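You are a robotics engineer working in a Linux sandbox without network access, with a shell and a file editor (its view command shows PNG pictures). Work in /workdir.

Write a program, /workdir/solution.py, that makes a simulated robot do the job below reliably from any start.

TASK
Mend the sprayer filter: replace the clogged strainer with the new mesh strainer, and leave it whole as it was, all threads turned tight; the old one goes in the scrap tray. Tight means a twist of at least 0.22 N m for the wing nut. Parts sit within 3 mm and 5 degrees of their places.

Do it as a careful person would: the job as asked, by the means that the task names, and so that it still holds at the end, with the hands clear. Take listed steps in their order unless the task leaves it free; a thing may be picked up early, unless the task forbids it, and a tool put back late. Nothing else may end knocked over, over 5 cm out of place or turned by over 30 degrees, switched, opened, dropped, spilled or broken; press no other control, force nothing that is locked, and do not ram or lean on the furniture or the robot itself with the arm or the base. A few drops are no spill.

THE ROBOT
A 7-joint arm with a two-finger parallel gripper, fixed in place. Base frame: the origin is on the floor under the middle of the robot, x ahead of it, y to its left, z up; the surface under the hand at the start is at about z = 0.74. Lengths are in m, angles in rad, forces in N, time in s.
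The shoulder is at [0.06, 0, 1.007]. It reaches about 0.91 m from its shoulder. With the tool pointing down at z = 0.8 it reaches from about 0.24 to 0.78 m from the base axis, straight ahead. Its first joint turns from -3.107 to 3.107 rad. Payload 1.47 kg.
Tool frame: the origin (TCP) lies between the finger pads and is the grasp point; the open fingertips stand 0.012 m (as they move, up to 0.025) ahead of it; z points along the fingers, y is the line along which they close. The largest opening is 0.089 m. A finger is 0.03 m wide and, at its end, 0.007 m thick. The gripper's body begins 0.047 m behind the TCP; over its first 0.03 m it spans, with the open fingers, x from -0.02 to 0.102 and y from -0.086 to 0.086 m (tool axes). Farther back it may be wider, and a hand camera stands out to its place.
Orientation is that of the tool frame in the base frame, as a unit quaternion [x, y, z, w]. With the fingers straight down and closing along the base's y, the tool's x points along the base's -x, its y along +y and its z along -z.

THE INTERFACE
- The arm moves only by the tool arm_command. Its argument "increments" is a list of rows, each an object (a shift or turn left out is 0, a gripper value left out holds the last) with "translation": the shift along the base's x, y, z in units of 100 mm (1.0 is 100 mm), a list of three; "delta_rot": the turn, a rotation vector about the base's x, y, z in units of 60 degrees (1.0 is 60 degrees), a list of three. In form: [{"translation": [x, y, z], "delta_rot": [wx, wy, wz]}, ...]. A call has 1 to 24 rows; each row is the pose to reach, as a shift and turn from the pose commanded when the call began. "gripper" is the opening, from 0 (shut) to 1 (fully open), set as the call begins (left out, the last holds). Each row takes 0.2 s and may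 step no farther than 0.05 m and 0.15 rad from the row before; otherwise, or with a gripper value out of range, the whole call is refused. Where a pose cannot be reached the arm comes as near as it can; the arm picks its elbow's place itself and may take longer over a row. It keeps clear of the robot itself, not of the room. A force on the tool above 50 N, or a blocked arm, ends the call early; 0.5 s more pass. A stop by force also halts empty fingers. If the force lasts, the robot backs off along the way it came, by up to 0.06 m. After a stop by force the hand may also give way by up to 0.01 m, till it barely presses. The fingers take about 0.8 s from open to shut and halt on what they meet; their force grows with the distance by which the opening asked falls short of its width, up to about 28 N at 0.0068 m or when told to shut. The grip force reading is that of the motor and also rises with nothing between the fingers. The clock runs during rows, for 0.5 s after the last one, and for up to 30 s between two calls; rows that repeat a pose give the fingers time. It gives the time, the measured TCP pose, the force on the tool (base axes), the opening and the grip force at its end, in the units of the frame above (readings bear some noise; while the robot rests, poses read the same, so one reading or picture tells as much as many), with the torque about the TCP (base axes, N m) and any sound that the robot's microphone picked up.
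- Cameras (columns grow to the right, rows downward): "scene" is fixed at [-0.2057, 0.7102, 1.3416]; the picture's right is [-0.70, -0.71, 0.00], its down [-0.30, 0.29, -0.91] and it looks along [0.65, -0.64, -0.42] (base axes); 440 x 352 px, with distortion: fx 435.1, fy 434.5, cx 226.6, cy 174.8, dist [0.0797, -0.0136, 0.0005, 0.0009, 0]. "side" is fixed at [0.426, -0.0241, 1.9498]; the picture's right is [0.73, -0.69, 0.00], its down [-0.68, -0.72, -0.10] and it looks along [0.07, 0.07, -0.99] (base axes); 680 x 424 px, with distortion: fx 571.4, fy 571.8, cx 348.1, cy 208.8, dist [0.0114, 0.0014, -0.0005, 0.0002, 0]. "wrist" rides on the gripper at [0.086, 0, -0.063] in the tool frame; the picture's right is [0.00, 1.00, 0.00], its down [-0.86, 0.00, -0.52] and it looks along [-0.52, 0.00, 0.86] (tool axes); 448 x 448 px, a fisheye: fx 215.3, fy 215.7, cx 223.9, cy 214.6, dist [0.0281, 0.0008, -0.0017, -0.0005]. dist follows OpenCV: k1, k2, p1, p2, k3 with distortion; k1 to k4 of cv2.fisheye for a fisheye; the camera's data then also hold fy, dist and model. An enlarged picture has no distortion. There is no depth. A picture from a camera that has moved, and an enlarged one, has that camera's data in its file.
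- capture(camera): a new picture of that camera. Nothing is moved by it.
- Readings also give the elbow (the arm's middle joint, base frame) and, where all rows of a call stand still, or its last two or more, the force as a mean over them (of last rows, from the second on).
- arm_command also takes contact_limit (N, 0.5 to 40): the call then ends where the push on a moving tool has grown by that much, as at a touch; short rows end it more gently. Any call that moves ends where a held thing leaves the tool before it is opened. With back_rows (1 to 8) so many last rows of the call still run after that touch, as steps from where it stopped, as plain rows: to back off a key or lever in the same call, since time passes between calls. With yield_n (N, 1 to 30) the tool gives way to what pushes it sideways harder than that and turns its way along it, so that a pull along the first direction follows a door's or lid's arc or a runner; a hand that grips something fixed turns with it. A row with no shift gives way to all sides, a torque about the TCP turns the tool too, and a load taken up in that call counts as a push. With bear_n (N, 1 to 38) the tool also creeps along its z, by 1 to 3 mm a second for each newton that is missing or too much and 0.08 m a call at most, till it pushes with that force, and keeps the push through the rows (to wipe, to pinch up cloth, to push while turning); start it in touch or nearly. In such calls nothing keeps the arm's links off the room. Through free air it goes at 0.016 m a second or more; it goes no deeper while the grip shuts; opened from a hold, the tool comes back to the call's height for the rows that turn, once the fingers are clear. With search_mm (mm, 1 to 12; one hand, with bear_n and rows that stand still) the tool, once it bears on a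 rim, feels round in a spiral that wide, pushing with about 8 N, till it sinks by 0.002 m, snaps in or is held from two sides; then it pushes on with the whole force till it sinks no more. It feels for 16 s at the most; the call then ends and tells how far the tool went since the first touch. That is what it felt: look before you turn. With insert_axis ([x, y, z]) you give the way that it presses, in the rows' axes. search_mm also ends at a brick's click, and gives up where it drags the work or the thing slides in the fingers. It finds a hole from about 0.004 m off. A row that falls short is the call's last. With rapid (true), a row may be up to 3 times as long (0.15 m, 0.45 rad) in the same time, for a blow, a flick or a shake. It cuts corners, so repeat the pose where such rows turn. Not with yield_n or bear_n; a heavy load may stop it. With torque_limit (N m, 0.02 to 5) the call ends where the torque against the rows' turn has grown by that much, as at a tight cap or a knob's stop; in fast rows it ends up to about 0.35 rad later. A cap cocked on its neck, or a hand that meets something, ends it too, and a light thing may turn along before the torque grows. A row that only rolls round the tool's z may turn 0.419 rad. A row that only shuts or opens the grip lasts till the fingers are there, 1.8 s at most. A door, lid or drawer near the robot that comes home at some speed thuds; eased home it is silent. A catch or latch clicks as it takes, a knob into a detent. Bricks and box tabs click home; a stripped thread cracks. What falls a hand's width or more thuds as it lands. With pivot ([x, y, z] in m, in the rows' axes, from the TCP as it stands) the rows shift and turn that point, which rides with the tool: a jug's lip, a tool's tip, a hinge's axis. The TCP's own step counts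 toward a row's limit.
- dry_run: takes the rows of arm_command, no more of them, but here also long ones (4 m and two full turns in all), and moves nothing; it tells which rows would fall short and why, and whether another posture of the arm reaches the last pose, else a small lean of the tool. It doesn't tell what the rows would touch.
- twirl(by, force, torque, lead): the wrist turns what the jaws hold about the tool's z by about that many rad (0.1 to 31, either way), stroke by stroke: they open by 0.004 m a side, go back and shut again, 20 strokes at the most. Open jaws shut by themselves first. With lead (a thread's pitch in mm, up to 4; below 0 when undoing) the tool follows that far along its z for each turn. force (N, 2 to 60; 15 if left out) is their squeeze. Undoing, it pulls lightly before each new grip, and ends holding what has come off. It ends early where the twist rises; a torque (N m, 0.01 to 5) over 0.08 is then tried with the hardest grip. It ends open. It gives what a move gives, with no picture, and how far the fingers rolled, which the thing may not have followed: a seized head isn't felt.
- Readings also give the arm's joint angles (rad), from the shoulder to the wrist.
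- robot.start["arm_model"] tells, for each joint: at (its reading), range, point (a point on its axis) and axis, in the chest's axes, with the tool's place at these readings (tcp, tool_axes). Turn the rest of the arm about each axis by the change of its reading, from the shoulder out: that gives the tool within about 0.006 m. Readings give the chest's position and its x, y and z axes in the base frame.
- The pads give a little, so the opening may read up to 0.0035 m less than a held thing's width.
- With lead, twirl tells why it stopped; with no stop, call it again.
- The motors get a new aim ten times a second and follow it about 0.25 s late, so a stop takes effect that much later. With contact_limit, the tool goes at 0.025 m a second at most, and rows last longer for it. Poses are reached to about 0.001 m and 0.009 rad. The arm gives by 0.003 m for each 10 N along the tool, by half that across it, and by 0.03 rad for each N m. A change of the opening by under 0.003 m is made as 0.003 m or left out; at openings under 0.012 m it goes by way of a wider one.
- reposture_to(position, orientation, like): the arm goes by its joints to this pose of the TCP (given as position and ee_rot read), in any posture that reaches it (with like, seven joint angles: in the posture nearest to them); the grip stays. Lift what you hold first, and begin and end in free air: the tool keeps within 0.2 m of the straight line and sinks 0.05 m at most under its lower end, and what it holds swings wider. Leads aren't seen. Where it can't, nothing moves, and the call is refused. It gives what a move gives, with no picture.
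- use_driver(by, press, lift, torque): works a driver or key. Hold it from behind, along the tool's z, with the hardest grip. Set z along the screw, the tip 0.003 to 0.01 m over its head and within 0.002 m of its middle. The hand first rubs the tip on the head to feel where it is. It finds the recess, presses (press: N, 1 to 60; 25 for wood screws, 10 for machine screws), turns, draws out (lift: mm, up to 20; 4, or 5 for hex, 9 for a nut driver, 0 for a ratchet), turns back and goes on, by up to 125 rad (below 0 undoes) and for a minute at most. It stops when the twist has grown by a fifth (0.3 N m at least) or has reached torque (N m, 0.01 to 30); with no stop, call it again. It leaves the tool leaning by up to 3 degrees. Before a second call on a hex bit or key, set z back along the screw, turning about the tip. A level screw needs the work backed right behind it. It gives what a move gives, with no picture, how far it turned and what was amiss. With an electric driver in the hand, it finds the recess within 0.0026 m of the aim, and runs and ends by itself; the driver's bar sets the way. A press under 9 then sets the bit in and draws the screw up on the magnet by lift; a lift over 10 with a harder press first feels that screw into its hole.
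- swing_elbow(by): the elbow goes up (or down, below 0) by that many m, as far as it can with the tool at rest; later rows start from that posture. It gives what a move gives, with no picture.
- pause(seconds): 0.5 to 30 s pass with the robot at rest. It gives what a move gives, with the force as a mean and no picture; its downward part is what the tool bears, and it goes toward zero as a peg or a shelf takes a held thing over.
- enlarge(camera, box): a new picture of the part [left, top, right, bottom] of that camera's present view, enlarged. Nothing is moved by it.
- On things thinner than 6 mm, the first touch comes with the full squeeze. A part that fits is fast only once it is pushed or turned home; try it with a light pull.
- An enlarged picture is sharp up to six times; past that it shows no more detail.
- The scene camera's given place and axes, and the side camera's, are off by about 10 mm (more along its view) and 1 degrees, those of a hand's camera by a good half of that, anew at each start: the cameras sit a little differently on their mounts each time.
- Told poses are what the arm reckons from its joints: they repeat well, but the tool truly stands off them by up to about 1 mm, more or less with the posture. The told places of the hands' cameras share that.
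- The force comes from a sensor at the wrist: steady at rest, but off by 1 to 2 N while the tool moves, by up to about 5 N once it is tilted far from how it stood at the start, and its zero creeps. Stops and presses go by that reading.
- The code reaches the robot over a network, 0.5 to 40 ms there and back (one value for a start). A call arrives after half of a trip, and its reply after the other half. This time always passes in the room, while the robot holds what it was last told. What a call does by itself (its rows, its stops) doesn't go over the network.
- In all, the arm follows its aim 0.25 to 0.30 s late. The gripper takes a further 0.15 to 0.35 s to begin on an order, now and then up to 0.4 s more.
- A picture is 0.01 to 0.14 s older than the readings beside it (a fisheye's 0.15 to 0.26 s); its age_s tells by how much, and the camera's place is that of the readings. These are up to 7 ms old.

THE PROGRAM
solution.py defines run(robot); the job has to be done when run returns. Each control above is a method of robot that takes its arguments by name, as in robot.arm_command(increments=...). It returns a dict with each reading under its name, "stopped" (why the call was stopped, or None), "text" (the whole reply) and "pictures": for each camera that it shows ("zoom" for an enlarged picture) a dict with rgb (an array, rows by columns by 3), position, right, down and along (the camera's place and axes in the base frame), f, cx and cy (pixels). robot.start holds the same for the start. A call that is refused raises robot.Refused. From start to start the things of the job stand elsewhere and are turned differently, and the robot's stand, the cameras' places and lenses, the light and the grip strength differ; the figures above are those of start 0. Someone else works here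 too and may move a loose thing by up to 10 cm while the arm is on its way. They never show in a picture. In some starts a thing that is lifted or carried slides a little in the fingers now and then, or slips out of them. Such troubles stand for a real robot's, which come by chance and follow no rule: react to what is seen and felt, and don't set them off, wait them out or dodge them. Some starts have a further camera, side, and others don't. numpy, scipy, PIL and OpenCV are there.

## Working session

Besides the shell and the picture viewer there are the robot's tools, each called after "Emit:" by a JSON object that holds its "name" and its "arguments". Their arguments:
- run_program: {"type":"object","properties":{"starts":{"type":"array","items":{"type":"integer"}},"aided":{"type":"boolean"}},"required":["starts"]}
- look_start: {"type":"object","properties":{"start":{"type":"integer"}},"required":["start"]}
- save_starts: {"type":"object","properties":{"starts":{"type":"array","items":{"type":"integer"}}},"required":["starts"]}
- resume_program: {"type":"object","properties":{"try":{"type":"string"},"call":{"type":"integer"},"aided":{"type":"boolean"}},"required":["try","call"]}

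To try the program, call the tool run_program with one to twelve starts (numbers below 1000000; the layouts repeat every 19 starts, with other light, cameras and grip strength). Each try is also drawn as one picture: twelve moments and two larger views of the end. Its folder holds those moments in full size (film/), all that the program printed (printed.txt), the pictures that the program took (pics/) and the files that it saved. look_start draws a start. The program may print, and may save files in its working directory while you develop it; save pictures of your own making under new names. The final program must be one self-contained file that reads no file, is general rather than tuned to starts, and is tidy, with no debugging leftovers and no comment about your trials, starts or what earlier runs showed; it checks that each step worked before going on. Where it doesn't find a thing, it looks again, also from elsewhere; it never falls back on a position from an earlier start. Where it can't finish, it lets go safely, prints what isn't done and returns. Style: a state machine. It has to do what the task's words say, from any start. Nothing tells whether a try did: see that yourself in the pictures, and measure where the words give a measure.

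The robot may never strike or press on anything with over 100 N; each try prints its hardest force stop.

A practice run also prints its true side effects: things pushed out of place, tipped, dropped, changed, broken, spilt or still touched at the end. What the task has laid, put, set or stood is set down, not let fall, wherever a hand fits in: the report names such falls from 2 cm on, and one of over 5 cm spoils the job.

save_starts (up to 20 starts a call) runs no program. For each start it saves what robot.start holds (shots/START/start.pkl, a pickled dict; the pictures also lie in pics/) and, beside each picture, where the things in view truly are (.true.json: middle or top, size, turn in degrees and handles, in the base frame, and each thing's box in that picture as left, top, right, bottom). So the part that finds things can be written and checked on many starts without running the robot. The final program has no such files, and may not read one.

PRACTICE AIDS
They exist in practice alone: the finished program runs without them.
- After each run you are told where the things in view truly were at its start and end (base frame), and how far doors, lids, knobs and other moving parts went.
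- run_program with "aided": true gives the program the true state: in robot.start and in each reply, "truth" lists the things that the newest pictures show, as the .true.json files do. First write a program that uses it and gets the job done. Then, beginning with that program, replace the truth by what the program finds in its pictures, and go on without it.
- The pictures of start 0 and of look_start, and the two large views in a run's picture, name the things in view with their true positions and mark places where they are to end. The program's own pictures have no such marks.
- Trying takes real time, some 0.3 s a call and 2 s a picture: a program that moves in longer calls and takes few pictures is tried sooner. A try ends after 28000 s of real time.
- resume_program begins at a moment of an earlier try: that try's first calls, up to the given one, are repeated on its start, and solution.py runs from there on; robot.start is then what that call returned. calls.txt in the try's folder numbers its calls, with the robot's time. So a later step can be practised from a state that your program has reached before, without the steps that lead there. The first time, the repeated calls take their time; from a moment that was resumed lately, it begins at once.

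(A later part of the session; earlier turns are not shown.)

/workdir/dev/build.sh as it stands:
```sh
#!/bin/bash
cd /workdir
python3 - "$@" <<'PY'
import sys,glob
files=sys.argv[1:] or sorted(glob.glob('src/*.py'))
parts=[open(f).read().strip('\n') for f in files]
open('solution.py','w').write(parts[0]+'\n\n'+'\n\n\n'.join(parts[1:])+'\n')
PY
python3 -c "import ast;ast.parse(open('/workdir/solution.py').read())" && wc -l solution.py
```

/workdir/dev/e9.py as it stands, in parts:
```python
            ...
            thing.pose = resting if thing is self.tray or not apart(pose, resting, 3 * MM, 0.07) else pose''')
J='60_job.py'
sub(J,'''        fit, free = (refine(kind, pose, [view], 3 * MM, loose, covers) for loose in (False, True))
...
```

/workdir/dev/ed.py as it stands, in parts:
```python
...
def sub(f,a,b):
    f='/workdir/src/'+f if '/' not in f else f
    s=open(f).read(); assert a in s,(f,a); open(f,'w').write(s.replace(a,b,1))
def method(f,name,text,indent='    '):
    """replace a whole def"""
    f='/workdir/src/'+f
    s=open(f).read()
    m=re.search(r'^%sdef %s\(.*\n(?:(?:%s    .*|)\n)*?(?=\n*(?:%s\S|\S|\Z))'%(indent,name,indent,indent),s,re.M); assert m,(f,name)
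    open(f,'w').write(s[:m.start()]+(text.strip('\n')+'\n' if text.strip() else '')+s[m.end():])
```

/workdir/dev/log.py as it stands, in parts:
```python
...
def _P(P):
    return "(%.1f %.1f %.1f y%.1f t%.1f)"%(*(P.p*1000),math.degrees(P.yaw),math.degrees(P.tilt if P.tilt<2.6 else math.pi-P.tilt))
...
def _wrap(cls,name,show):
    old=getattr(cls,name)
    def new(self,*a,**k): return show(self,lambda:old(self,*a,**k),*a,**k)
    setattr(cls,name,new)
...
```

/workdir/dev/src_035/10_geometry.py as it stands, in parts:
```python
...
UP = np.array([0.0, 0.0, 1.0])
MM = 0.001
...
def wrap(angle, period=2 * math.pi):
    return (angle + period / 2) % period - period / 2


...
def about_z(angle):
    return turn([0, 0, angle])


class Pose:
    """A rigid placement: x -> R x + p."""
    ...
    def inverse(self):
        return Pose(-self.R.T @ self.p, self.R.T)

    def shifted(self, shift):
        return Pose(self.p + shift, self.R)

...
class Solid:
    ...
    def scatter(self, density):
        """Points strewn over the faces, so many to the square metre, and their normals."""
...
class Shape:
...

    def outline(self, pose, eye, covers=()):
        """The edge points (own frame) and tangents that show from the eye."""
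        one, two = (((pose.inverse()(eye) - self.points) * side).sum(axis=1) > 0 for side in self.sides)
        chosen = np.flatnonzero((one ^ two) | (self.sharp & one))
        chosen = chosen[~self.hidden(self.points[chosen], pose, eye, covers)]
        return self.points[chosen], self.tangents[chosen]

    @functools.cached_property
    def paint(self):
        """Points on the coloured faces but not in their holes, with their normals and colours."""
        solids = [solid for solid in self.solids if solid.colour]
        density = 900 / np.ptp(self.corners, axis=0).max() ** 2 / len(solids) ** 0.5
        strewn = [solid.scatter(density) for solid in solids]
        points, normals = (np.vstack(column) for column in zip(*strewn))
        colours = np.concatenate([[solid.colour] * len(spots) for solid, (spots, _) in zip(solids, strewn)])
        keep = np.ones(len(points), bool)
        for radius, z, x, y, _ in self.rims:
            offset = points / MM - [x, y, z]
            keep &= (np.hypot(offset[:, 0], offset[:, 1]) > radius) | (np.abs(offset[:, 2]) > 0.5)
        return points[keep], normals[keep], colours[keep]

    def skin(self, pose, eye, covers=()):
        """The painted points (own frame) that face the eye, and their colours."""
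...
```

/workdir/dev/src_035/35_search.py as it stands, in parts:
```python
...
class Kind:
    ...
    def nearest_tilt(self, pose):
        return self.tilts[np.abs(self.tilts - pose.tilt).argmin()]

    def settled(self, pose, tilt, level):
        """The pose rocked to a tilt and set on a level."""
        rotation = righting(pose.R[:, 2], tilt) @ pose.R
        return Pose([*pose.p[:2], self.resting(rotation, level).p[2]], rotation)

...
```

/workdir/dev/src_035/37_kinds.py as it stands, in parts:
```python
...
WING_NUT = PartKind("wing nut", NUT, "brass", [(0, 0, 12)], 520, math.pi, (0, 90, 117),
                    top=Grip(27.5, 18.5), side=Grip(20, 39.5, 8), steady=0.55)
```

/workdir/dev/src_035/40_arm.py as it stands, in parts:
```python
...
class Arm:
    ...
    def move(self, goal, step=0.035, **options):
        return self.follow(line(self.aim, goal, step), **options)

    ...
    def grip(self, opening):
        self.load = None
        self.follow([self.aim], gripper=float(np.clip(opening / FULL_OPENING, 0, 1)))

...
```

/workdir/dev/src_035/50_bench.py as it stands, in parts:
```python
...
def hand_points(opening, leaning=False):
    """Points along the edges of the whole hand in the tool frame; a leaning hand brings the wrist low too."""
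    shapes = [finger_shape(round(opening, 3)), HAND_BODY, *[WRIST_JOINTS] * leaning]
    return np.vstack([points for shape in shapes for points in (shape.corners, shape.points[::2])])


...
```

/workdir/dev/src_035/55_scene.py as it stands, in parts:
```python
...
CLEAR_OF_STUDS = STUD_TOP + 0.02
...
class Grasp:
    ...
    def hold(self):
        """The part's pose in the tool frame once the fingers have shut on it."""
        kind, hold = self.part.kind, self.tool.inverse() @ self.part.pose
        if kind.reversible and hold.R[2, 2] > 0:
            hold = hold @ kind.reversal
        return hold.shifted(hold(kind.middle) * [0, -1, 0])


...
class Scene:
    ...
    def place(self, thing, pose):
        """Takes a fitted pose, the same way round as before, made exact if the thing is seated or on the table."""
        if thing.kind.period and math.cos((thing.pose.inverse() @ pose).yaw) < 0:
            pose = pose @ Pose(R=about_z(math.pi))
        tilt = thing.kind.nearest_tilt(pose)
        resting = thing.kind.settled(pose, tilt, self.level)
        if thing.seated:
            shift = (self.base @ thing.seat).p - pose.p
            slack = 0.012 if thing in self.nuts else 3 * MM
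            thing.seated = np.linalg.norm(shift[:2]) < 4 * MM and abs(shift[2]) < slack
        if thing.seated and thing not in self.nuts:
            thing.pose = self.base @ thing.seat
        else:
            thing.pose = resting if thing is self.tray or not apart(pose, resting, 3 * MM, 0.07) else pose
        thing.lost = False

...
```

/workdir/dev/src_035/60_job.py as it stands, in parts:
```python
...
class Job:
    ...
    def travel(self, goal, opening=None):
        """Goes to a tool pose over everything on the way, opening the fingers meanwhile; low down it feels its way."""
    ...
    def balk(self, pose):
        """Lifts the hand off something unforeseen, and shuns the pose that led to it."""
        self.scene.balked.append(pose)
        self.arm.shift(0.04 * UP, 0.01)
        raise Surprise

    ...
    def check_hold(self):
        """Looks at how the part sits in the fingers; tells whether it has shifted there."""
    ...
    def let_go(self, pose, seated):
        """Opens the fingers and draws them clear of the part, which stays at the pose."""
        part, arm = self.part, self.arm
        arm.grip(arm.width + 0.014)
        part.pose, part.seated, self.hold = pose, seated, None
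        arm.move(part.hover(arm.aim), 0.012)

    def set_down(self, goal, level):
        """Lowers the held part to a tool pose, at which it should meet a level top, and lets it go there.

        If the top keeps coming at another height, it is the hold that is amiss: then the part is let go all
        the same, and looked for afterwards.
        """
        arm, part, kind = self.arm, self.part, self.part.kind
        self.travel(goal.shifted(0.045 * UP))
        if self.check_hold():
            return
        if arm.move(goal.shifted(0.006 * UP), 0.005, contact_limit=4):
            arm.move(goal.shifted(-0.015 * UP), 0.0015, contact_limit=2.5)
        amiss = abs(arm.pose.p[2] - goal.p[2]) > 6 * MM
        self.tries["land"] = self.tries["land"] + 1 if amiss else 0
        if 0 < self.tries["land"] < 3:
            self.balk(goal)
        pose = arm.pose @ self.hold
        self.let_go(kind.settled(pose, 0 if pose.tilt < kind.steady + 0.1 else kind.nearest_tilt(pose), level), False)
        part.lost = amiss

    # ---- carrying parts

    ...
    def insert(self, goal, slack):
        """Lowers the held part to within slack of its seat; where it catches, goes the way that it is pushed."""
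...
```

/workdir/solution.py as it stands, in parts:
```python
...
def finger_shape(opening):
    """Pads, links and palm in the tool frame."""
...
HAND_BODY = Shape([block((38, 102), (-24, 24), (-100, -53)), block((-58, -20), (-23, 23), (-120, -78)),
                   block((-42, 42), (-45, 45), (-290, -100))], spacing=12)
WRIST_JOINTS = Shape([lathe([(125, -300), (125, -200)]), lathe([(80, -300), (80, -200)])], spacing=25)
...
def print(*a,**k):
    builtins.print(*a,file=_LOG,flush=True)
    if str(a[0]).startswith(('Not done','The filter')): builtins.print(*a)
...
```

```bash
cd /workdir && cat dev/show.sh; dev/show.sh 035_start136 254 300 150 | grep -v "pause\|capture\|enlarge"; echo ......; dev/show.sh 035_start136 482 535 150| grep -v "pause\|capture\|enlarge"
```

```text
#!/bin/bash
# show.sh run from to
awk -v a=$2 -v b=$3 '{ if (match($0,/^   #[0-9]+/)) n=substr($0,5,RLENGTH-4)+0; if (n>=a && n<=b) print }' /workdir/runs/$1/log.txt | sed "s/^   //; s/arm_c/m/; s/stopped in row/STOP/; s/: the torque grew.*/ tq/; s/: the force on the tool changed.*/ touch/; s/'//g; s/  */ /g; s/contact_limit/cl/; s/torque_limit/tl/; s/gripper/g/" | grep -v "pause\|enlarge" | cut -c1-${4:-130}
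 SIGHT clogged strainer seated (520.1 119.9 794.7 y-90.1 t0.0) d(tool) [0.3 0.5 0.2] q 0.86 0.87 
#255 t414 m10 (520.1 119.5 878.1 y89.9 t0.3) F [ 0. -0.3 0.4] Tz 0.0 q [ 0.1 0.1 0.1 2.2 -0. 0.9 -1.3] E-1 w42.3 {cl: 5} 
#256 t415 m1 (519.9 119.3 879.0 y89.9 t0.3) F [ 0. -0.1 0.7] Tz 0.0 q [ 0.1 0.1 0.1 2.2 -0. 0.9 -1.3] E-1 w27.5 {g: 0.0} 
#257 t417 m15 (519.5 119.5 928.2 y89.9 t0.4) F [ 0.1 -0.2 0.6] Tz -0.01 q [ 0.1 0.1 0.1 2.1 -0. 1. -1.3] E-1 w0.0 STOP 6: the held thing left the tool
 TROUBLE PICK Slipped clogged strainer #257
STATE RECOVER clogged strainer #257
#258 t417 m1 (519.5 119.5 928.1 y89.9 t0.3) F [ 0.3 -0.1 0.7] Tz -0.01 q [ 0.1 0.1 0.1 2.1 -0. 1. -1.3] E-1 w0.0 {g: 0.0} 
STATE SEEK clogged strainer #258
#259 t420 m13 (519.7 119.8 1050.4 y134.9 t0.0) F [ 0.1 -0.2 0.7] Tz 0.0 q [ 0.1 -0. 0.1 1.8 0. 1.3 -2.1] E0 w0.0 
#262 t426 m19 (519.8 119.5 1050.4 y14.8 t0.1) F [ 0.2 -0.5 0.6] Tz 0.0 q [ 0.1 -0. 0.1 1.8 0. 1.3 -0. ] E0 w0.0 
#265 t431 m19 (519.5 119.9 1050.3 y-105.7 t0.1) F [ 0. -0.2 0.7] Tz 0.0 q [ 0.1 -0. 0.2 1.8 0. 1.3 2.1] E0 w0.0 
 mirage False clogged strainer [520. 120.5 831.3] 0.79 0.79
 mirage True clogged strainer [ 696.3 -171.4 754.7] 0.45 0.38
 mirage True clogged strainer [ 706.9 -165.7 755. ] 0.37 0.31
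 LOCATE clogged strainer lost (520.2 120.8 793.3 y-90.1 t0.5) mid [520. 120.5 831.3] q 0.79 sup 0.79 TRUE [] 10s
#268 t443 m5 (520.4 120.7 1050.4 y-105.7 t0.1) F [-0.1 -0.1 0.8] Tz 0.0 q [ 0.1 -0. 0.2 1.8 0. 1.3 2.1] E0 w0.0 
#271 t449 m20 (520.2 120.6 1050.5 y14.8 t0.1) F [0.2 0.1 0.8] Tz 0.0 q [ 0.1 -0. 0.1 1.8 0. 1.3 -0. ] E0 w0.0 
#274 t454 m19 (519.9 120.6 1050.3 y134.9 t0.2) F [ 0.3 -0.2 0.5] Tz 0.0 q [ 0.1 -0. 0.1 1.8 0. 1.3 -2.1] E0 w0.0 
 EXAMINE clogged strainer (520.2 120.4 793.7 y-0.0 t0.1) mid [520.1 120.4 831.7] q 0.86 sup 0.86 TRUE [] 1s
 GRASP clogged strainer (520.0 120.4 877.7 y-0.0 t0.1) span 28 off 0 room 0
STATE PICK clogged strainer #276
 GRASP clogged strainer (520.0 120.4 877.7 y-0.0 t0.1) span 28 off 0 room 0
#277 t462 m21 (519.8 120.0 1017.6 y-0.2 t0.4) F [ 0.5 -0.4 1.2] Tz 0.0 q [ 0.1 -0. 0.1 1.9 0. 1.2 0.3] E0 w42.3 {g: np.float64(0.473)} 
#278 t463 m3 (519.9 120.4 915.2 y-0.1 t0.4) F [ 0. -0.3 1.1] Tz 0.0 q [ 0.1 0.1 0.1 2.1 -0. 1. 0.3] E-1 w42.3 {g: np.float64(0.473)} 
 SIGHT clogged strainer loose (520.4 120.3 793.9 y-0.0 t0.1) d(tool) [ 0.2 0.1 -0.1] q 0.76 0.79 
 GRASP clogged strainer (520.2 120.3 877.9 y-0.0 t0.1) span 28 off 0 room 0
#281 t465 m1 (519.6 120.1 914.8 y-0.1 t0.5) F [ 0. -0.1 1.1] Tz 0.0 q [ 0.1 0.1 0.1 2.1 -0. 1. 0.3] E-1 w42.3 
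#282 t467 m10 (520.5 120.1 896.6 y-0.1 t0.5) F [ 0. -0.6 1. ] Tz 0.02 q [ 0.1 0.1 0.1 2.1 -0. 0.9 0.3] E-1 w42.3 {cl: 5} STOP 7 touch
#283 t468 m2 (519.8 120.2 915.0 y-0.1 t0.4) F [0.2 0. 0.7] Tz -0.01 q [ 0.1 0.1 0.1 2.1 -0. 1. 0.3] E-1 w42.3 
STATE SEEK clogged strainer #283
#284 t473 m21 (519.9 120.0 1050.8 y-105.5 t0.3) F [-0.1 -0.1 1. ] Tz 0.0 q [ 0.1 -0. 0.1 1.8 0. 1.3 2.1] E0 w42.3 
#287 t478 m19 (520.1 119.6 1050.7 y14.6 t0.3) F [0.2 0.1 1.2] Tz 0.0 q [ 0.1 -0. 0.1 1.8 -0. 1.3 0. ] E0 w42.3 
#290 t484 m19 (519.6 120.4 1051.0 y135.0 t0.5) F [ 0.1 -0.2 0.9] Tz -0.01 q [ 0.1 -0. 0.1 1.8 0. 1.3 -2.1] E0 w42.3 
 mirage False clogged strainer [520. 120.2 832.3] 0.81 0.81
 LOCATE clogged strainer lost (520.1 120.4 794.3 y-90.1 t0.4) mid [520. 120.2 832.3] q 0.81 sup 0.81 TRUE [] 11s
#293 t496 m5 (519.6 120.4 1051.0 y135.0 t0.5) F [ 0.1 -0.1 0.8] Tz -0.01 q [ 0.1 -0. 0.1 1.8 0. 1.3 -2.1] E0 w42.3 
#296 t501 m19 (519.7 119.9 1051.0 y14.8 t0.3) F [ 0.2 -0. 0.8] Tz -0.01 q [ 0.1 -0. 0.1 1.8 -0. 1.3 0. ] E0 w42.3 
#299 t507 m19 (519.8 119.6 1050.8 y-105.5 t0.4) F [-0.2 0.1 1. ] Tz 0.0 q [ 0.1 -0. 0.1 1.8 0. 1.3 2.1] E0 w42.3 
......
 SIGHT wing nut loose (400.2 -35.9 740.7 y98.7 t0.0) d(tool) [-0.1 -0.2 -0.2] q 0.76 0.76 
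#483 t814 m1 (399.8 -36.3 811.0 y-81.7 t0.3) F [-0.1 0.1 1.2] Tz 0.01 q [-0.2 -0.1 0.1 2.7 0. 0.6 1.3] E1 w31.9 
#484 t817 m11 (399.9 -35.8 767.9 y-81.7 t0.3) F [-0.2 -0.1 1.3] Tz 0.01 q [-0.2 0. 0.1 2.7 0. 0.4 1.3] E-0 w31.9 {cl: 5} 
#485 t818 m1 (400.0 -35.8 768.0 y-81.7 t0.3) F [-0.3 -0.1 0.9] Tz 0.01 q [-0.2 0. 0.1 2.7 0. 0.4 1.3] E-0 w18.8 {g: 0.0} 
#486 t820 m3 (399.8 -35.6 787.9 y-81.7 t0.3) F [-0.4 0.2 1.1] Tz 0.0 q [-0.2 -0.1 0.1 2.7 0. 0.5 1.3] E0 w4.3 STOP 3: the held thing left the tool; th
 TROUBLE PICK Slipped wing nut #486
STATE RECOVER wing nut #486
#487 t820 m1 (399.8 -35.6 787.9 y-81.7 t0.3) F [-0.4 0.2 1.3] Tz -0.01 q [-0.2 -0.1 0.1 2.7 0. 0.5 1.3] E0 w4.3 {g: 0.0} 
 HOLD wing nut d [-8.4 -0.1 32.5] rot [-0. 8.8 0.2] q 0.66
 SHIFTED wing nut #489
STATE PARK wing nut #489
#490 t828 m17 (415.7 -36.4 843.9 y-0.0 t8.6) F [-0.1 -0.3 0.6] Tz 0.0 q [-0.1 -0.1 0. 2.5 -0. 0.9 -0.1] E-0 w4.3 {cl: 8} 
 HOLD wing nut d [ 3.8 0.1 -3.8] rot [-0.1 -2. 0. ] q 0.64
 SHIFTED wing nut #492
STATE PARK wing nut #492
#493 t832 m5 (429.3 -36.6 840.0 y-0.1 t6.9) F [-0.2 -0.1 0.5] Tz 0.01 q [-0.1 -0. -0. 2.5 -0. 0.8 -0.1] E-0 w4.3 {cl: 8} 
 HOLD wing nut d [ 2.1 0. -2.2] rot [ 0. -1.1 0. ] q 0.69
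#496 t836 m8 (429.1 -36.2 801.6 y-0.1 t6.9) F [0. 0.2 1. ] Tz 0.02 q [-0.1 0.1 -0. 2.5 -0. 0.7 -0.1] E0 w4.3 {cl: 4} 
#497 t838 m15 (429.3 -36.1 788.9 y-0.1 t6.9) F [-0.1 0.4 1.2] Tz 0.02 q [-0.1 0.1 -0. 2.5 -0. 0.7 -0.1] E0 w4.3 {cl: 2.5} STOP 11 touch
#498 t840 m5 (428.8 -36.2 828.3 y-0.1 t6.9) F [-0.4 0.2 1.3] Tz 0.01 q [-0.1 -0. -0. 2.5 -0. 0.8 -0.1] E-0 w4.3 
 TROUBLE PARK Surprise wing nut #498
STATE SEEK wing nut #498
#499 t845 m21 (428.5 -36.2 1050.7 y93.5 t1.3) F [-0.7 0. 1.1] Tz 0.01 q [ 0.1 -0.4 -0.2 2.2 -0.1 1.3 -1.6] E-5 w4.3 
#500 t846 m5 (428.4 -36.4 1050.4 y114.9 t0.1) F [-0.1 0.2 0.9] Tz 0.0 q [ 0.2 -0.4 -0.3 2.2 -0.1 1.3 -2. ] E-7 w4.3 
#503 t852 m19 (428.7 -36.7 1050.9 y-5.3 t0.2) F [-0.4 0.1 1.1] Tz 0.0 q [-0.1 -0.4 0. 2.2 0. 1.3 -0. ] E0 w4.3 
#506 t857 m19 (428.6 -36.9 1050.1 y-125.6 t0.2) F [-0.1 0.3 0.8] Tz 0.01 q [-0.4 -0.4 0.3 2.2 0.1 1.3 2. ] E8 w4.3 
STATE PARK wing nut #508
#509 t862 m14 (394.1 -100.1 930.2 y-119.9 t6.9) F [-0.6 -0.1 0.9] Tz 0.0 q [-0.5 -0.4 0.1 2.5 0.2 1. 1.6] E2 w4.3 
#510 t866 m3 (394.0 -99.9 840.1 y-119.9 t6.9) F [-0.2 0.5 0.8] Tz 0.0 q [-0.4 -0.2 0.1 2.7 0.2 0.7 1.6] E1 w4.3 {cl: 8} 
 HOLD wing nut d [ 1.1 -0.1 -0.9] rot [ 0.1 -1. -0.6] q 0.65
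#513 t870 m8 (394.2 -99.7 801.4 y-119.9 t6.8) F [-0.2 0.3 1.3] Tz 0.01 q [-0.4 -0.1 0.1 2.7 0.3 0.5 1.5] E1 w4.3 {cl: 4} 
#514 t873 m15 (394.3 -100.0 788.7 y-119.9 t6.8) F [-0.9 0.5 1.7] Tz 0.0 q [-0.4 -0. 0.1 2.7 0.3 0.5 1.5] E1 w4.3 {cl: 2.5} STOP 11 touch
#515 t874 m5 (394.5 -100.4 829.3 y-119.9 t6.9) F [0. 0.1 0.8] Tz 0.0 q [-0.4 -0.2 0.1 2.7 0.2 0.6 1.6] E1 w4.3 
 TROUBLE PARK Surprise wing nut #515
STATE SEEK wing nut #515
#516 t878 m17 (394.4 -100.2 1050.7 y-136.9 t0.1) F [-0.5 -0.1 0.6] Tz 0.01 q [-0.5 -0.5 0.2 2.2 0.1 1.4 2. ] E6 w4.3 
#519 t884 m19 (394.5 -100.4 1051.1 y-16.6 t0.1) F [-0.3 -0.2 1.1] Tz 0.01 q [-0.1 -0.4 -0.1 2.2 -0.1 1.4 0.1] E-4 w4.3 
#522 t889 m19 (394.4 -100.0 1050.8 y103.5 t0.3) F [-0.1 0.1 0.7] Tz 0.01 q [ 0.3 -0.5 -0.4 2.2 -0.2 1.4 -1.9] E-15 w4.3 
STATE PARK wing nut #524
#525 t895 m14 (400.3 -151.3 930.6 y89.8 t6.6) F [-0.3 0.2 1.1] Tz 0.01 q [ 0.2 -0.4 -0.5 2.5 -0.3 1. -1.7] E-10 w4.3 
#526 t899 m3 (399.7 -151.3 840.8 y90.0 t6.6) F [-0.4 0. 1.2] Tz 0.02 q [ 0.2 -0.2 -0.6 2.6 -0.3 0.7 -1.7] E-5 w4.3 {cl: 8} 
 HOLD wing nut d [ 2.4 -0. -2.6] rot [-0.1 -1.3 0.2] q 0.64
#529 t902 m8 (400.1 -151.1 801.4 y90.0 t6.7) F [-0.4 0. 0.8] Tz 0.02 q [ 0.2 -0. -0.6 2.6 -0.3 0.5 -1.7] E-1 w4.3 {cl: 4} 
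#530 t905 m15 (400.5 -151.3 788.6 y90.0 t6.7) F [-0.2 0.3 1.4] Tz 0.02 q [ 0.2 0. -0.6 2.6 -0.2 0.5 -1.8] E0 w4.3 {cl: 2.5} STOP 11 touch
#531 t906 m1 (400.5 -151.3 788.6 y90.0 t6.7) F [-0.4 0.4 1.2] Tz 0.02 q [ 0.2 0. -0.6 2.6 -0.2 0.5 -1.8] E0 w18.0 {g: 0.206} 
#532 t907 m2 (400.2 -148.4 811.2 y90.0 t6.7) F [ 0.2 -0.2 1.4] Tz 0.0 q [ 0.2 -0.1 -0.6 2.6 -0.3 0.5 -1.7] E-2 w18.0 
STATE SEEK wing nut #532
#533 t911 m17 (400.2 -162.3 1050.7 y94.8 t0.0) F [-0.3 -0.1 1.3] Tz 0.01 q [ 0.2 -0.4 -0.5 2.1 -0.2 1.4 -1.9] E-15 w18.0 
```

```bash
cd /workdir && python3 - <<'EOF'
import sys; sys.path.insert(0,'dev')
from ed import *
sub('src/55_scene.py','''        if thing.kind.period and math.cos((thing.pose.inverse() @ pose).yaw) < 0:
            pose = pose @ Pose(R=about_z(math.pi))
''','''        spin = (thing.pose.inverse() @ pose).yaw
        pose = pose @ Pose(R=about_z((wrap(spin, thing.kind.period) if thing.kind.period else 0) - spin))
''')
method('60_job.py','set_down','''
    def set_down(self, goal, level):
        """Lowers the held part to a tool pose, at which it should meet a level top, and lets it go there.

        If it meets something too high, other spots are tried first. A part let go at another height than
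        was foreseen is looked for afterwards.
        """
        arm, part, kind = self.arm, self.part, self.part.kind
        self.travel(goal.shifted(0.045 * UP))
        if self.check_hold():
            return
        if arm.move(goal.shifted(0.006 * UP), 0.005, contact_limit=4):
            arm.move(goal.shifted(-0.025 * UP), 0.0015, contact_limit=2.5)
        excess = arm.pose.p[2] - goal.p[2]
        self.tries["land"] = self.tries["land"] + 1 if excess > 6 * MM or not arm.stopped else 0
        if 0 < self.tries["land"] < 3:
            self.balk(goal)
        pose = arm.pose @ self.hold
        self.let_go(kind.settled(pose, 0 if pose.tilt < kind.steady + 0.1 else kind.nearest_tilt(pose), level), False)
        part.lost = abs(excess) > 6 * MM
''')
EOF
dev/show.sh 035_start131 311 400 140 | grep -v "pause\|capture\|enlarge\|F \[.*w[0-9.]* $" | head -70
```

```text
 HOLD stopper d [ 0.2 -0.2 -0.3] rot [-0. -0.1 -0. ] q 0.70
STATE FIT stopper #312
#313 t523 m17 (421.4 91.0 979.6 y76.4 t0.2) F [-0.4 0.1 0.1] Tz -0.01 q [ 0.9 -0.4 -0.6 2.3 -0.2 1.2 -0.9] E-14 w0.0 STOP 12: the held thing
 TROUBLE FIT Slipped stopper #313
STATE RECOVER stopper #313
#314 t524 m1 (421.5 91.2 980.1 y76.4 t0.2) F [-0.1 0.2 0.3] Tz -0.01 q [ 0.9 -0.4 -0.6 2.3 -0.2 1.2 -0.9] E-14 w0.0 {g: 0.0} 
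STATE SEEK stopper #314
 mirage False stopper [396. -17.2 754.3] 0.76 0.10
 mirage False stopper [396.1 -17.7 752.5] 0.79 0.10
 mirage False stopper [395.8 -17. 754.3] 0.76 0.10
 mirage False stopper [398.1 -18.7 752.6] 0.78 0.08
 LOCATE stopper lost (407.3 -18.8 758.0 y-95.9 t116.0) mid [396.1 -17.7 752.5] q 0.79 sup 0.79 TRUE [] 1s
 EXAMINE stopper (388.3 -25.2 759.1 y135.3 t115.1) mid [396.4 -17.3 753.8] q 0.67 sup 0.67 TRUE [] 1s
 LOCATE clogged strainer None TRUE [] 3s
 GRASP stopper ROUGH (396.3 -17.4 766.4 y-15.9 t0.0) span 31 off 0 room -2
STATE PICK stopper #334
 GRASP stopper ROUGH (396.3 -17.4 766.4 y-15.9 t0.0) span 31 off 0 room -2
#335 t570 m21 (396.8 -17.4 1006.6 y-15.9 t0.2) F [0. 0.2 0.2] Tz -0.01 q [-0.1 -0.5 0. 2.4 0. 1.2 0.2] E0 w44.8 {g: np.float64(0.504)} 
#336 t572 m3 (396.6 -17.3 909.5 y-15.7 t0.1) F [0.2 0.2 0.3] Tz -0.01 q [-0.1 -0.4 0. 2.6 0. 0.9 0.2] E0 w44.8 {g: np.float64(0.504)} 
#337 t576 m3 (398.4 -17.5 841.6 y-15.9 t0.3) F [ 3.8 -0.7 -1.6] Tz -0.03 q [-0.1 -0.2 0. 2.7 0. 0.7 0.2] E0 w44.8 {cl: 8, g: np.float64(0.50
 TROUBLE PICK Surprise stopper #338
STATE SEEK stopper #338
 GRASP stopper ROUGH (396.3 -17.4 766.4 y29.1 t0.0) span 31 off 0 room -2
STATE PICK stopper #348
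 GRASP stopper ROUGH (396.3 -17.4 766.4 y29.1 t0.0) span 31 off 0 room -2
#349 t600 m20 (394.4 -17.0 881.1 y29.2 t0.2) F [-0.3 0.3 0.5] Tz -0.02 q [ 0.1 -0.3 -0.1 2.6 -0.1 0.8 -0.5] E-2 w44.8 {g: np.float64(0.51)} 
#350 t603 m2 (394.3 -17.1 813.2 y29.2 t0.3) F [-0.1 0. 0.1] Tz -0.01 q [ 0.1 -0.2 -0.1 2.7 -0. 0.6 -0.5] E-1 w44.8 {cl: 8, g: np.float64(0.5
 SIGHT stopper loose (388.3 -25.2 758.1 y135.3 t116.0) d(tool) [0. 0. 0.] q 0.00 0.00 
 GRASP stopper ROUGH (396.3 -17.4 766.4 y29.1 t0.0) span 31 off 0 room -2
#354 t607 m12 (397.3 -17.7 803.4 y29.0 t0.3) F [-0.1 0.1 1.6] Tz 0.0 q [ 0.1 -0.1 -0.1 2.7 -0. 0.5 -0.5] E-1 w44.8 {cl: 5} STOP 5 touch
STATE SEEK stopper #355
 mirage False stopper [396.3 -17.9 754.1] 0.77 0.05
 mirage False stopper [395.3 -17.4 754.3] 0.73 0.08
 mirage False stopper [396.3 -17.8 754.1] 0.77 0.05
 mirage False stopper [396.7 -16.7 752.4] 0.80 0.08
 LOCATE stopper lost (389.0 -24.9 757.9 y136.5 t116.0) mid [396.7 -16.7 752.4] q 0.80 sup 0.80 TRUE [] 1s
 EXAMINE stopper (388.3 -25.1 758.0 y133.1 t115.1) mid [396.4 -17.1 752.7] q 0.71 sup 0.71 TRUE [] 1s
 GRASP stopper ROUGH (396.4 -17.2 766.4 y-150.6 t0.0) span 31 off 0 room -2
STATE PICK stopper #374
 GRASP stopper ROUGH (396.4 -17.2 766.4 y-150.6 t0.0) span 31 off 0 room -2
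#375 t646 m21 (395.7 -17.0 1049.4 y-32.3 t0.2) F [-0.2 -0.2 0.5] Tz -0.02 q [-0.1 -0.5 0.1 2.3 0. 1.4 0.5] E2 w44.8 {g: np.float64(0.509)} 
#376 t651 m21 (395.4 -17.2 880.7 y-150.8 t0.3) F [ 0.3 -0.1 0.4] Tz -0.01 q [-0.6 -0.4 0.5 2.6 0.2 0.8 2.4] E11 w44.8 {g: np.float64(0.509)}
#377 t654 m2 (395.3 -16.6 813.0 y-150.7 t0.3) F [0. 0. 0.4] Tz -0.01 q [-0.6 -0.2 0.6 2.7 0.2 0.6 2.4] E6 w44.8 {cl: 8, g: np.float64(0.509)
 SIGHT stopper loose (388.1 -24.5 758.1 y133.2 t116.0) d(tool) [-0.1 0.6 0. ] q 0.60 0.60 
 GRASP stopper ROUGH (396.1 -16.6 766.4 y-150.4 t0.0) span 31 off 0 room -2
#381 t659 m12 (395.0 -16.2 769.5 y-150.7 t0.4) F [-0.3 -0.2 1.8] Tz -0.02 q [-0.6 -0. 0.6 2.7 0. 0.4 2.6] E0 w44.8 {cl: 5} STOP 12 touch
#382 t661 m1 (395.5 -17.1 770.8 y-150.3 t0.7) F [ 0.4 -0.9 2.5] Tz -0.01 q [-0.6 -0. 0.6 2.7 0. 0.4 2.6] E0 w29.2 {g: 0.0} 
 HOLD stopper d [-1.2 0.3 2.8] rot [-0.1 -0.4 0. ] q 0.48
 SHIFTED stopper #385
STATE PARK stopper #385
#386 t676 m15 (331.2 133.0 816.6 y-89.8 t0.3) F [-0.2 0.3 0.4] Tz -0.01 q [-0.1 -0.3 0.6 2.8 0.3 0.6 1.8] E11 w29.2 {cl: 8} 
 HOLD stopper d [ 0.5 0.7 -1.9] rot [ 0.1 -2.1 0. ] q 0.53
#389 t679 m8 (331.6 132.4 778.1 y-89.8 t0.1) F [-0.4 -0.1 0.3] Tz -0.01 q [-0.2 -0.2 0.7 2.8 0.2 0.4 1.9] E6 w29.2 {cl: 4} 
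#390 t681 m15 (331.6 133.0 770.8 y-89.8 t0.1) F [-0.5 -0.2 1.7] Tz -0.01 q [-0.2 -0.1 0.7 2.8 0.2 0.4 1.9] E5 w29.2 {cl: 2.5} STOP 8 touch
#391 t683 m1 (331.7 133.0 770.7 y-89.8 t0.1) F [-0.2 -0. 0.7] Tz -0.01 q [-0.2 -0.1 0.7 2.8 0.2 0.4 1.9] E5 w43.7 {g: 0.486} 
STATE PICK stopper #392
 GRASP stopper (330.2 138.9 770.3 y-74.9 t130.2) span 30 off 8 room 24
#393 t687 m14 (321.8 169.9 892.2 y-74.6 t130.2) F [-0.8 0.1 0.8] Tz 0.08 q [-0.7 -0.3 1.7 2.4 -0.4 1.3 2.4] E16 w43.7 {g: np.float64(0.495)}
#394 t692 m3 (321.7 169.5 797.5 y-74.5 t130.2) F [-0.7 0. 0.9] Tz 0.07 q [-1.1 -0.6 2.1 2.4 -0.2 1. 2.4] E27 w43.7 {cl: 8, g: np.float64(0.4
 SIGHT stopper loose (334.3 122.6 758.1 y-165.6 t116.0) d(tool) [0.2 0.4 0.1] q 0.68 0.69 
 GRASP stopper (329.7 138.5 770.3 y-74.2 t130.2) span 30 off 8 room 24
#398 t696 m11 (330.1 137.9 769.9 y-74.0 t130.3) F [-0.5 0.1 0.8] Tz 0.06 q [-1.1 -0.6 2.1 2.5 -0.2 0.9 2.4] E30 w43.7 {cl: 5} 
#399 t698 m1 (330.2 138.1 769.8 y-74.0 t130.3) F [-0.7 0.1 1.1] Tz 0.07 q [-1.1 -0.6 2.1 2.5 -0.2 0.9 2.4] E30 w29.6 {g: 0.0} 
```

```bash
cd /workdir && python3 - <<'EOF'
import sys; sys.path.insert(0,'dev')
from ed import *
sub('src/50_bench.py','''    """Points along the edges of the whole hand in the tool frame; a leaning hand brings the wrist low too."""
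    shapes = [finger_shape(round(opening, 3)), HAND_BODY, *[WRIST_JOINTS] * leaning]
    return np.vstack([points for shape in shapes for points in (shape.corners, shape.points[::2])])
''','''    """Points on the edges and the front of the hand in the tool frame; a leaning hand brings the wrist low too."""
    hand = [finger_shape(round(opening, 3)), HAND_BODY]
    edges = [points for shape in hand + [WRIST_JOINTS] * leaning for points in (shape.corners, shape.points[::2])]
    return np.vstack([*edges, *(shape.front for shape in hand)])
''')
sub('src/10_geometry.py','''    @functools.cached_property
    def paint(self):''','''    @functools.cached_property
    def front(self):
        """Points strewn over the faces that look along its z axis."""
        strewn = [solid.scatter(20000) for solid in self.solids]
        return np.vstack([points[normals[:, 2] > 0.3] for points, normals in strewn])

    @functools.cached_property
    def paint(self):''')
EOF
dev/build.sh; cat dev/t16.py | head -40; python3 - <<'EOF'
import sys; sys.path.insert(0,'/workdir')
from solution import *
f=finger_shape(0.044); print(len(f.front),len(HAND_BODY.front),len(hand_points(0.044)),len(hand_points(0.044,True)))
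EOF
```

```text
2024 solution.py
exec(open('/workdir/dev/runview.py').read())
def scene_of(run):
    cal,base=calib(run)
    sc=Scene(); sc.place_filter(base)
    fs=sorted(glob.glob(f'/workdir/runs/{run}/pics/*wrist.png'))[1:7]
    sc.survey=[wview(f,cal) for f in fs]
    for th in (sc.new,sc.tray):
        th.pose=search(th.kind,sc.survey,sc.level,around(base.p,1.0)).pose
    for th in sc.loose: th.home=th.middle
    sc.bench=Bench(base.p); sc.bench.carve(sc.survey,sc.shapes(tray=TRAY))
    return sc,cal
def mapim(sc):
    H=sc.bench.relief(sc.shapes())[0]
    im=cv2.applyColorMap(np.clip((H-0.74)/0.3*255,0,255).astype(np.uint8),cv2.COLORMAP_JET); im[H==0]=130
    return im[::-1,::-1]
if __name__=='__main__':
    ims=[]
    for run in sys.argv[1:]:
        sc,cal=scene_of(run); g=sc.grasp(sc.new,True)
        rel=sc.bench.relief(sc.shapes(without=sc.new))
        print(run,g.grip is None,'%.0f'%(1000*sc.room(rel,g)),flush=True); ims.append(np.ascontiguousarray(mapim(sc)))
    sheet(ims,6)
420 278 1033 1353
```

```bash
cd /workdir && cat > dev/drop2.py <<'EOF'
# practice only: lets one part fall over the filter
_rng=np.random.default_rng()
_drop={'which':_rng.choice(['wing nut','wing nut','wing nut','stopper','clamp bar','housing','mesh strainer']),'skip':int(_rng.integers(2)),'done':False}
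def _fit(self,go):
    k=self.part
    if _drop['done'] or k.kind.name!=_drop['which']: return go()
    if k.kind is WING_NUT and _drop['skip'] and not any(n.seated for n in self.scene.nuts): return go()
    _drop['done']=True
    arm,scene=self.arm,self.scene
    seat=scene.base@k.seat
    heading=scene.base.yaw+math.pi*(k in scene.nuts or math.cos(self.hold.yaw)<0)
    seat=seat@Pose(R=about_z(heading-(seat@self.hold.inverse()).yaw))
    goal=seat@self.hold.inverse()
    goal=goal.shifted(UP*(CLEAR_OF_STUDS-(seat.p[2]-scene.level))+about_z(_rng.uniform(0,6.3))@[_rng.uniform(0.008,0.04),0,0])
    self.travel(goal)
    print('  DROP',k.kind.name,_P(arm.pose@self.hold),'rel',scene.base.inverse()((arm.pose@self.hold).p)*1000,'#%d'%arm.robot.n)
    arm.grip(arm.width+0.014); arm.move(goal.shifted(0.05*UP)); arm.grip(0)
    raise Slipped
_wrap(Job,'fit',_fit)
EOF
dev/build.sh src/*.py dev/log.py dev/drop2.py
```

```text
2143 solution.py
```

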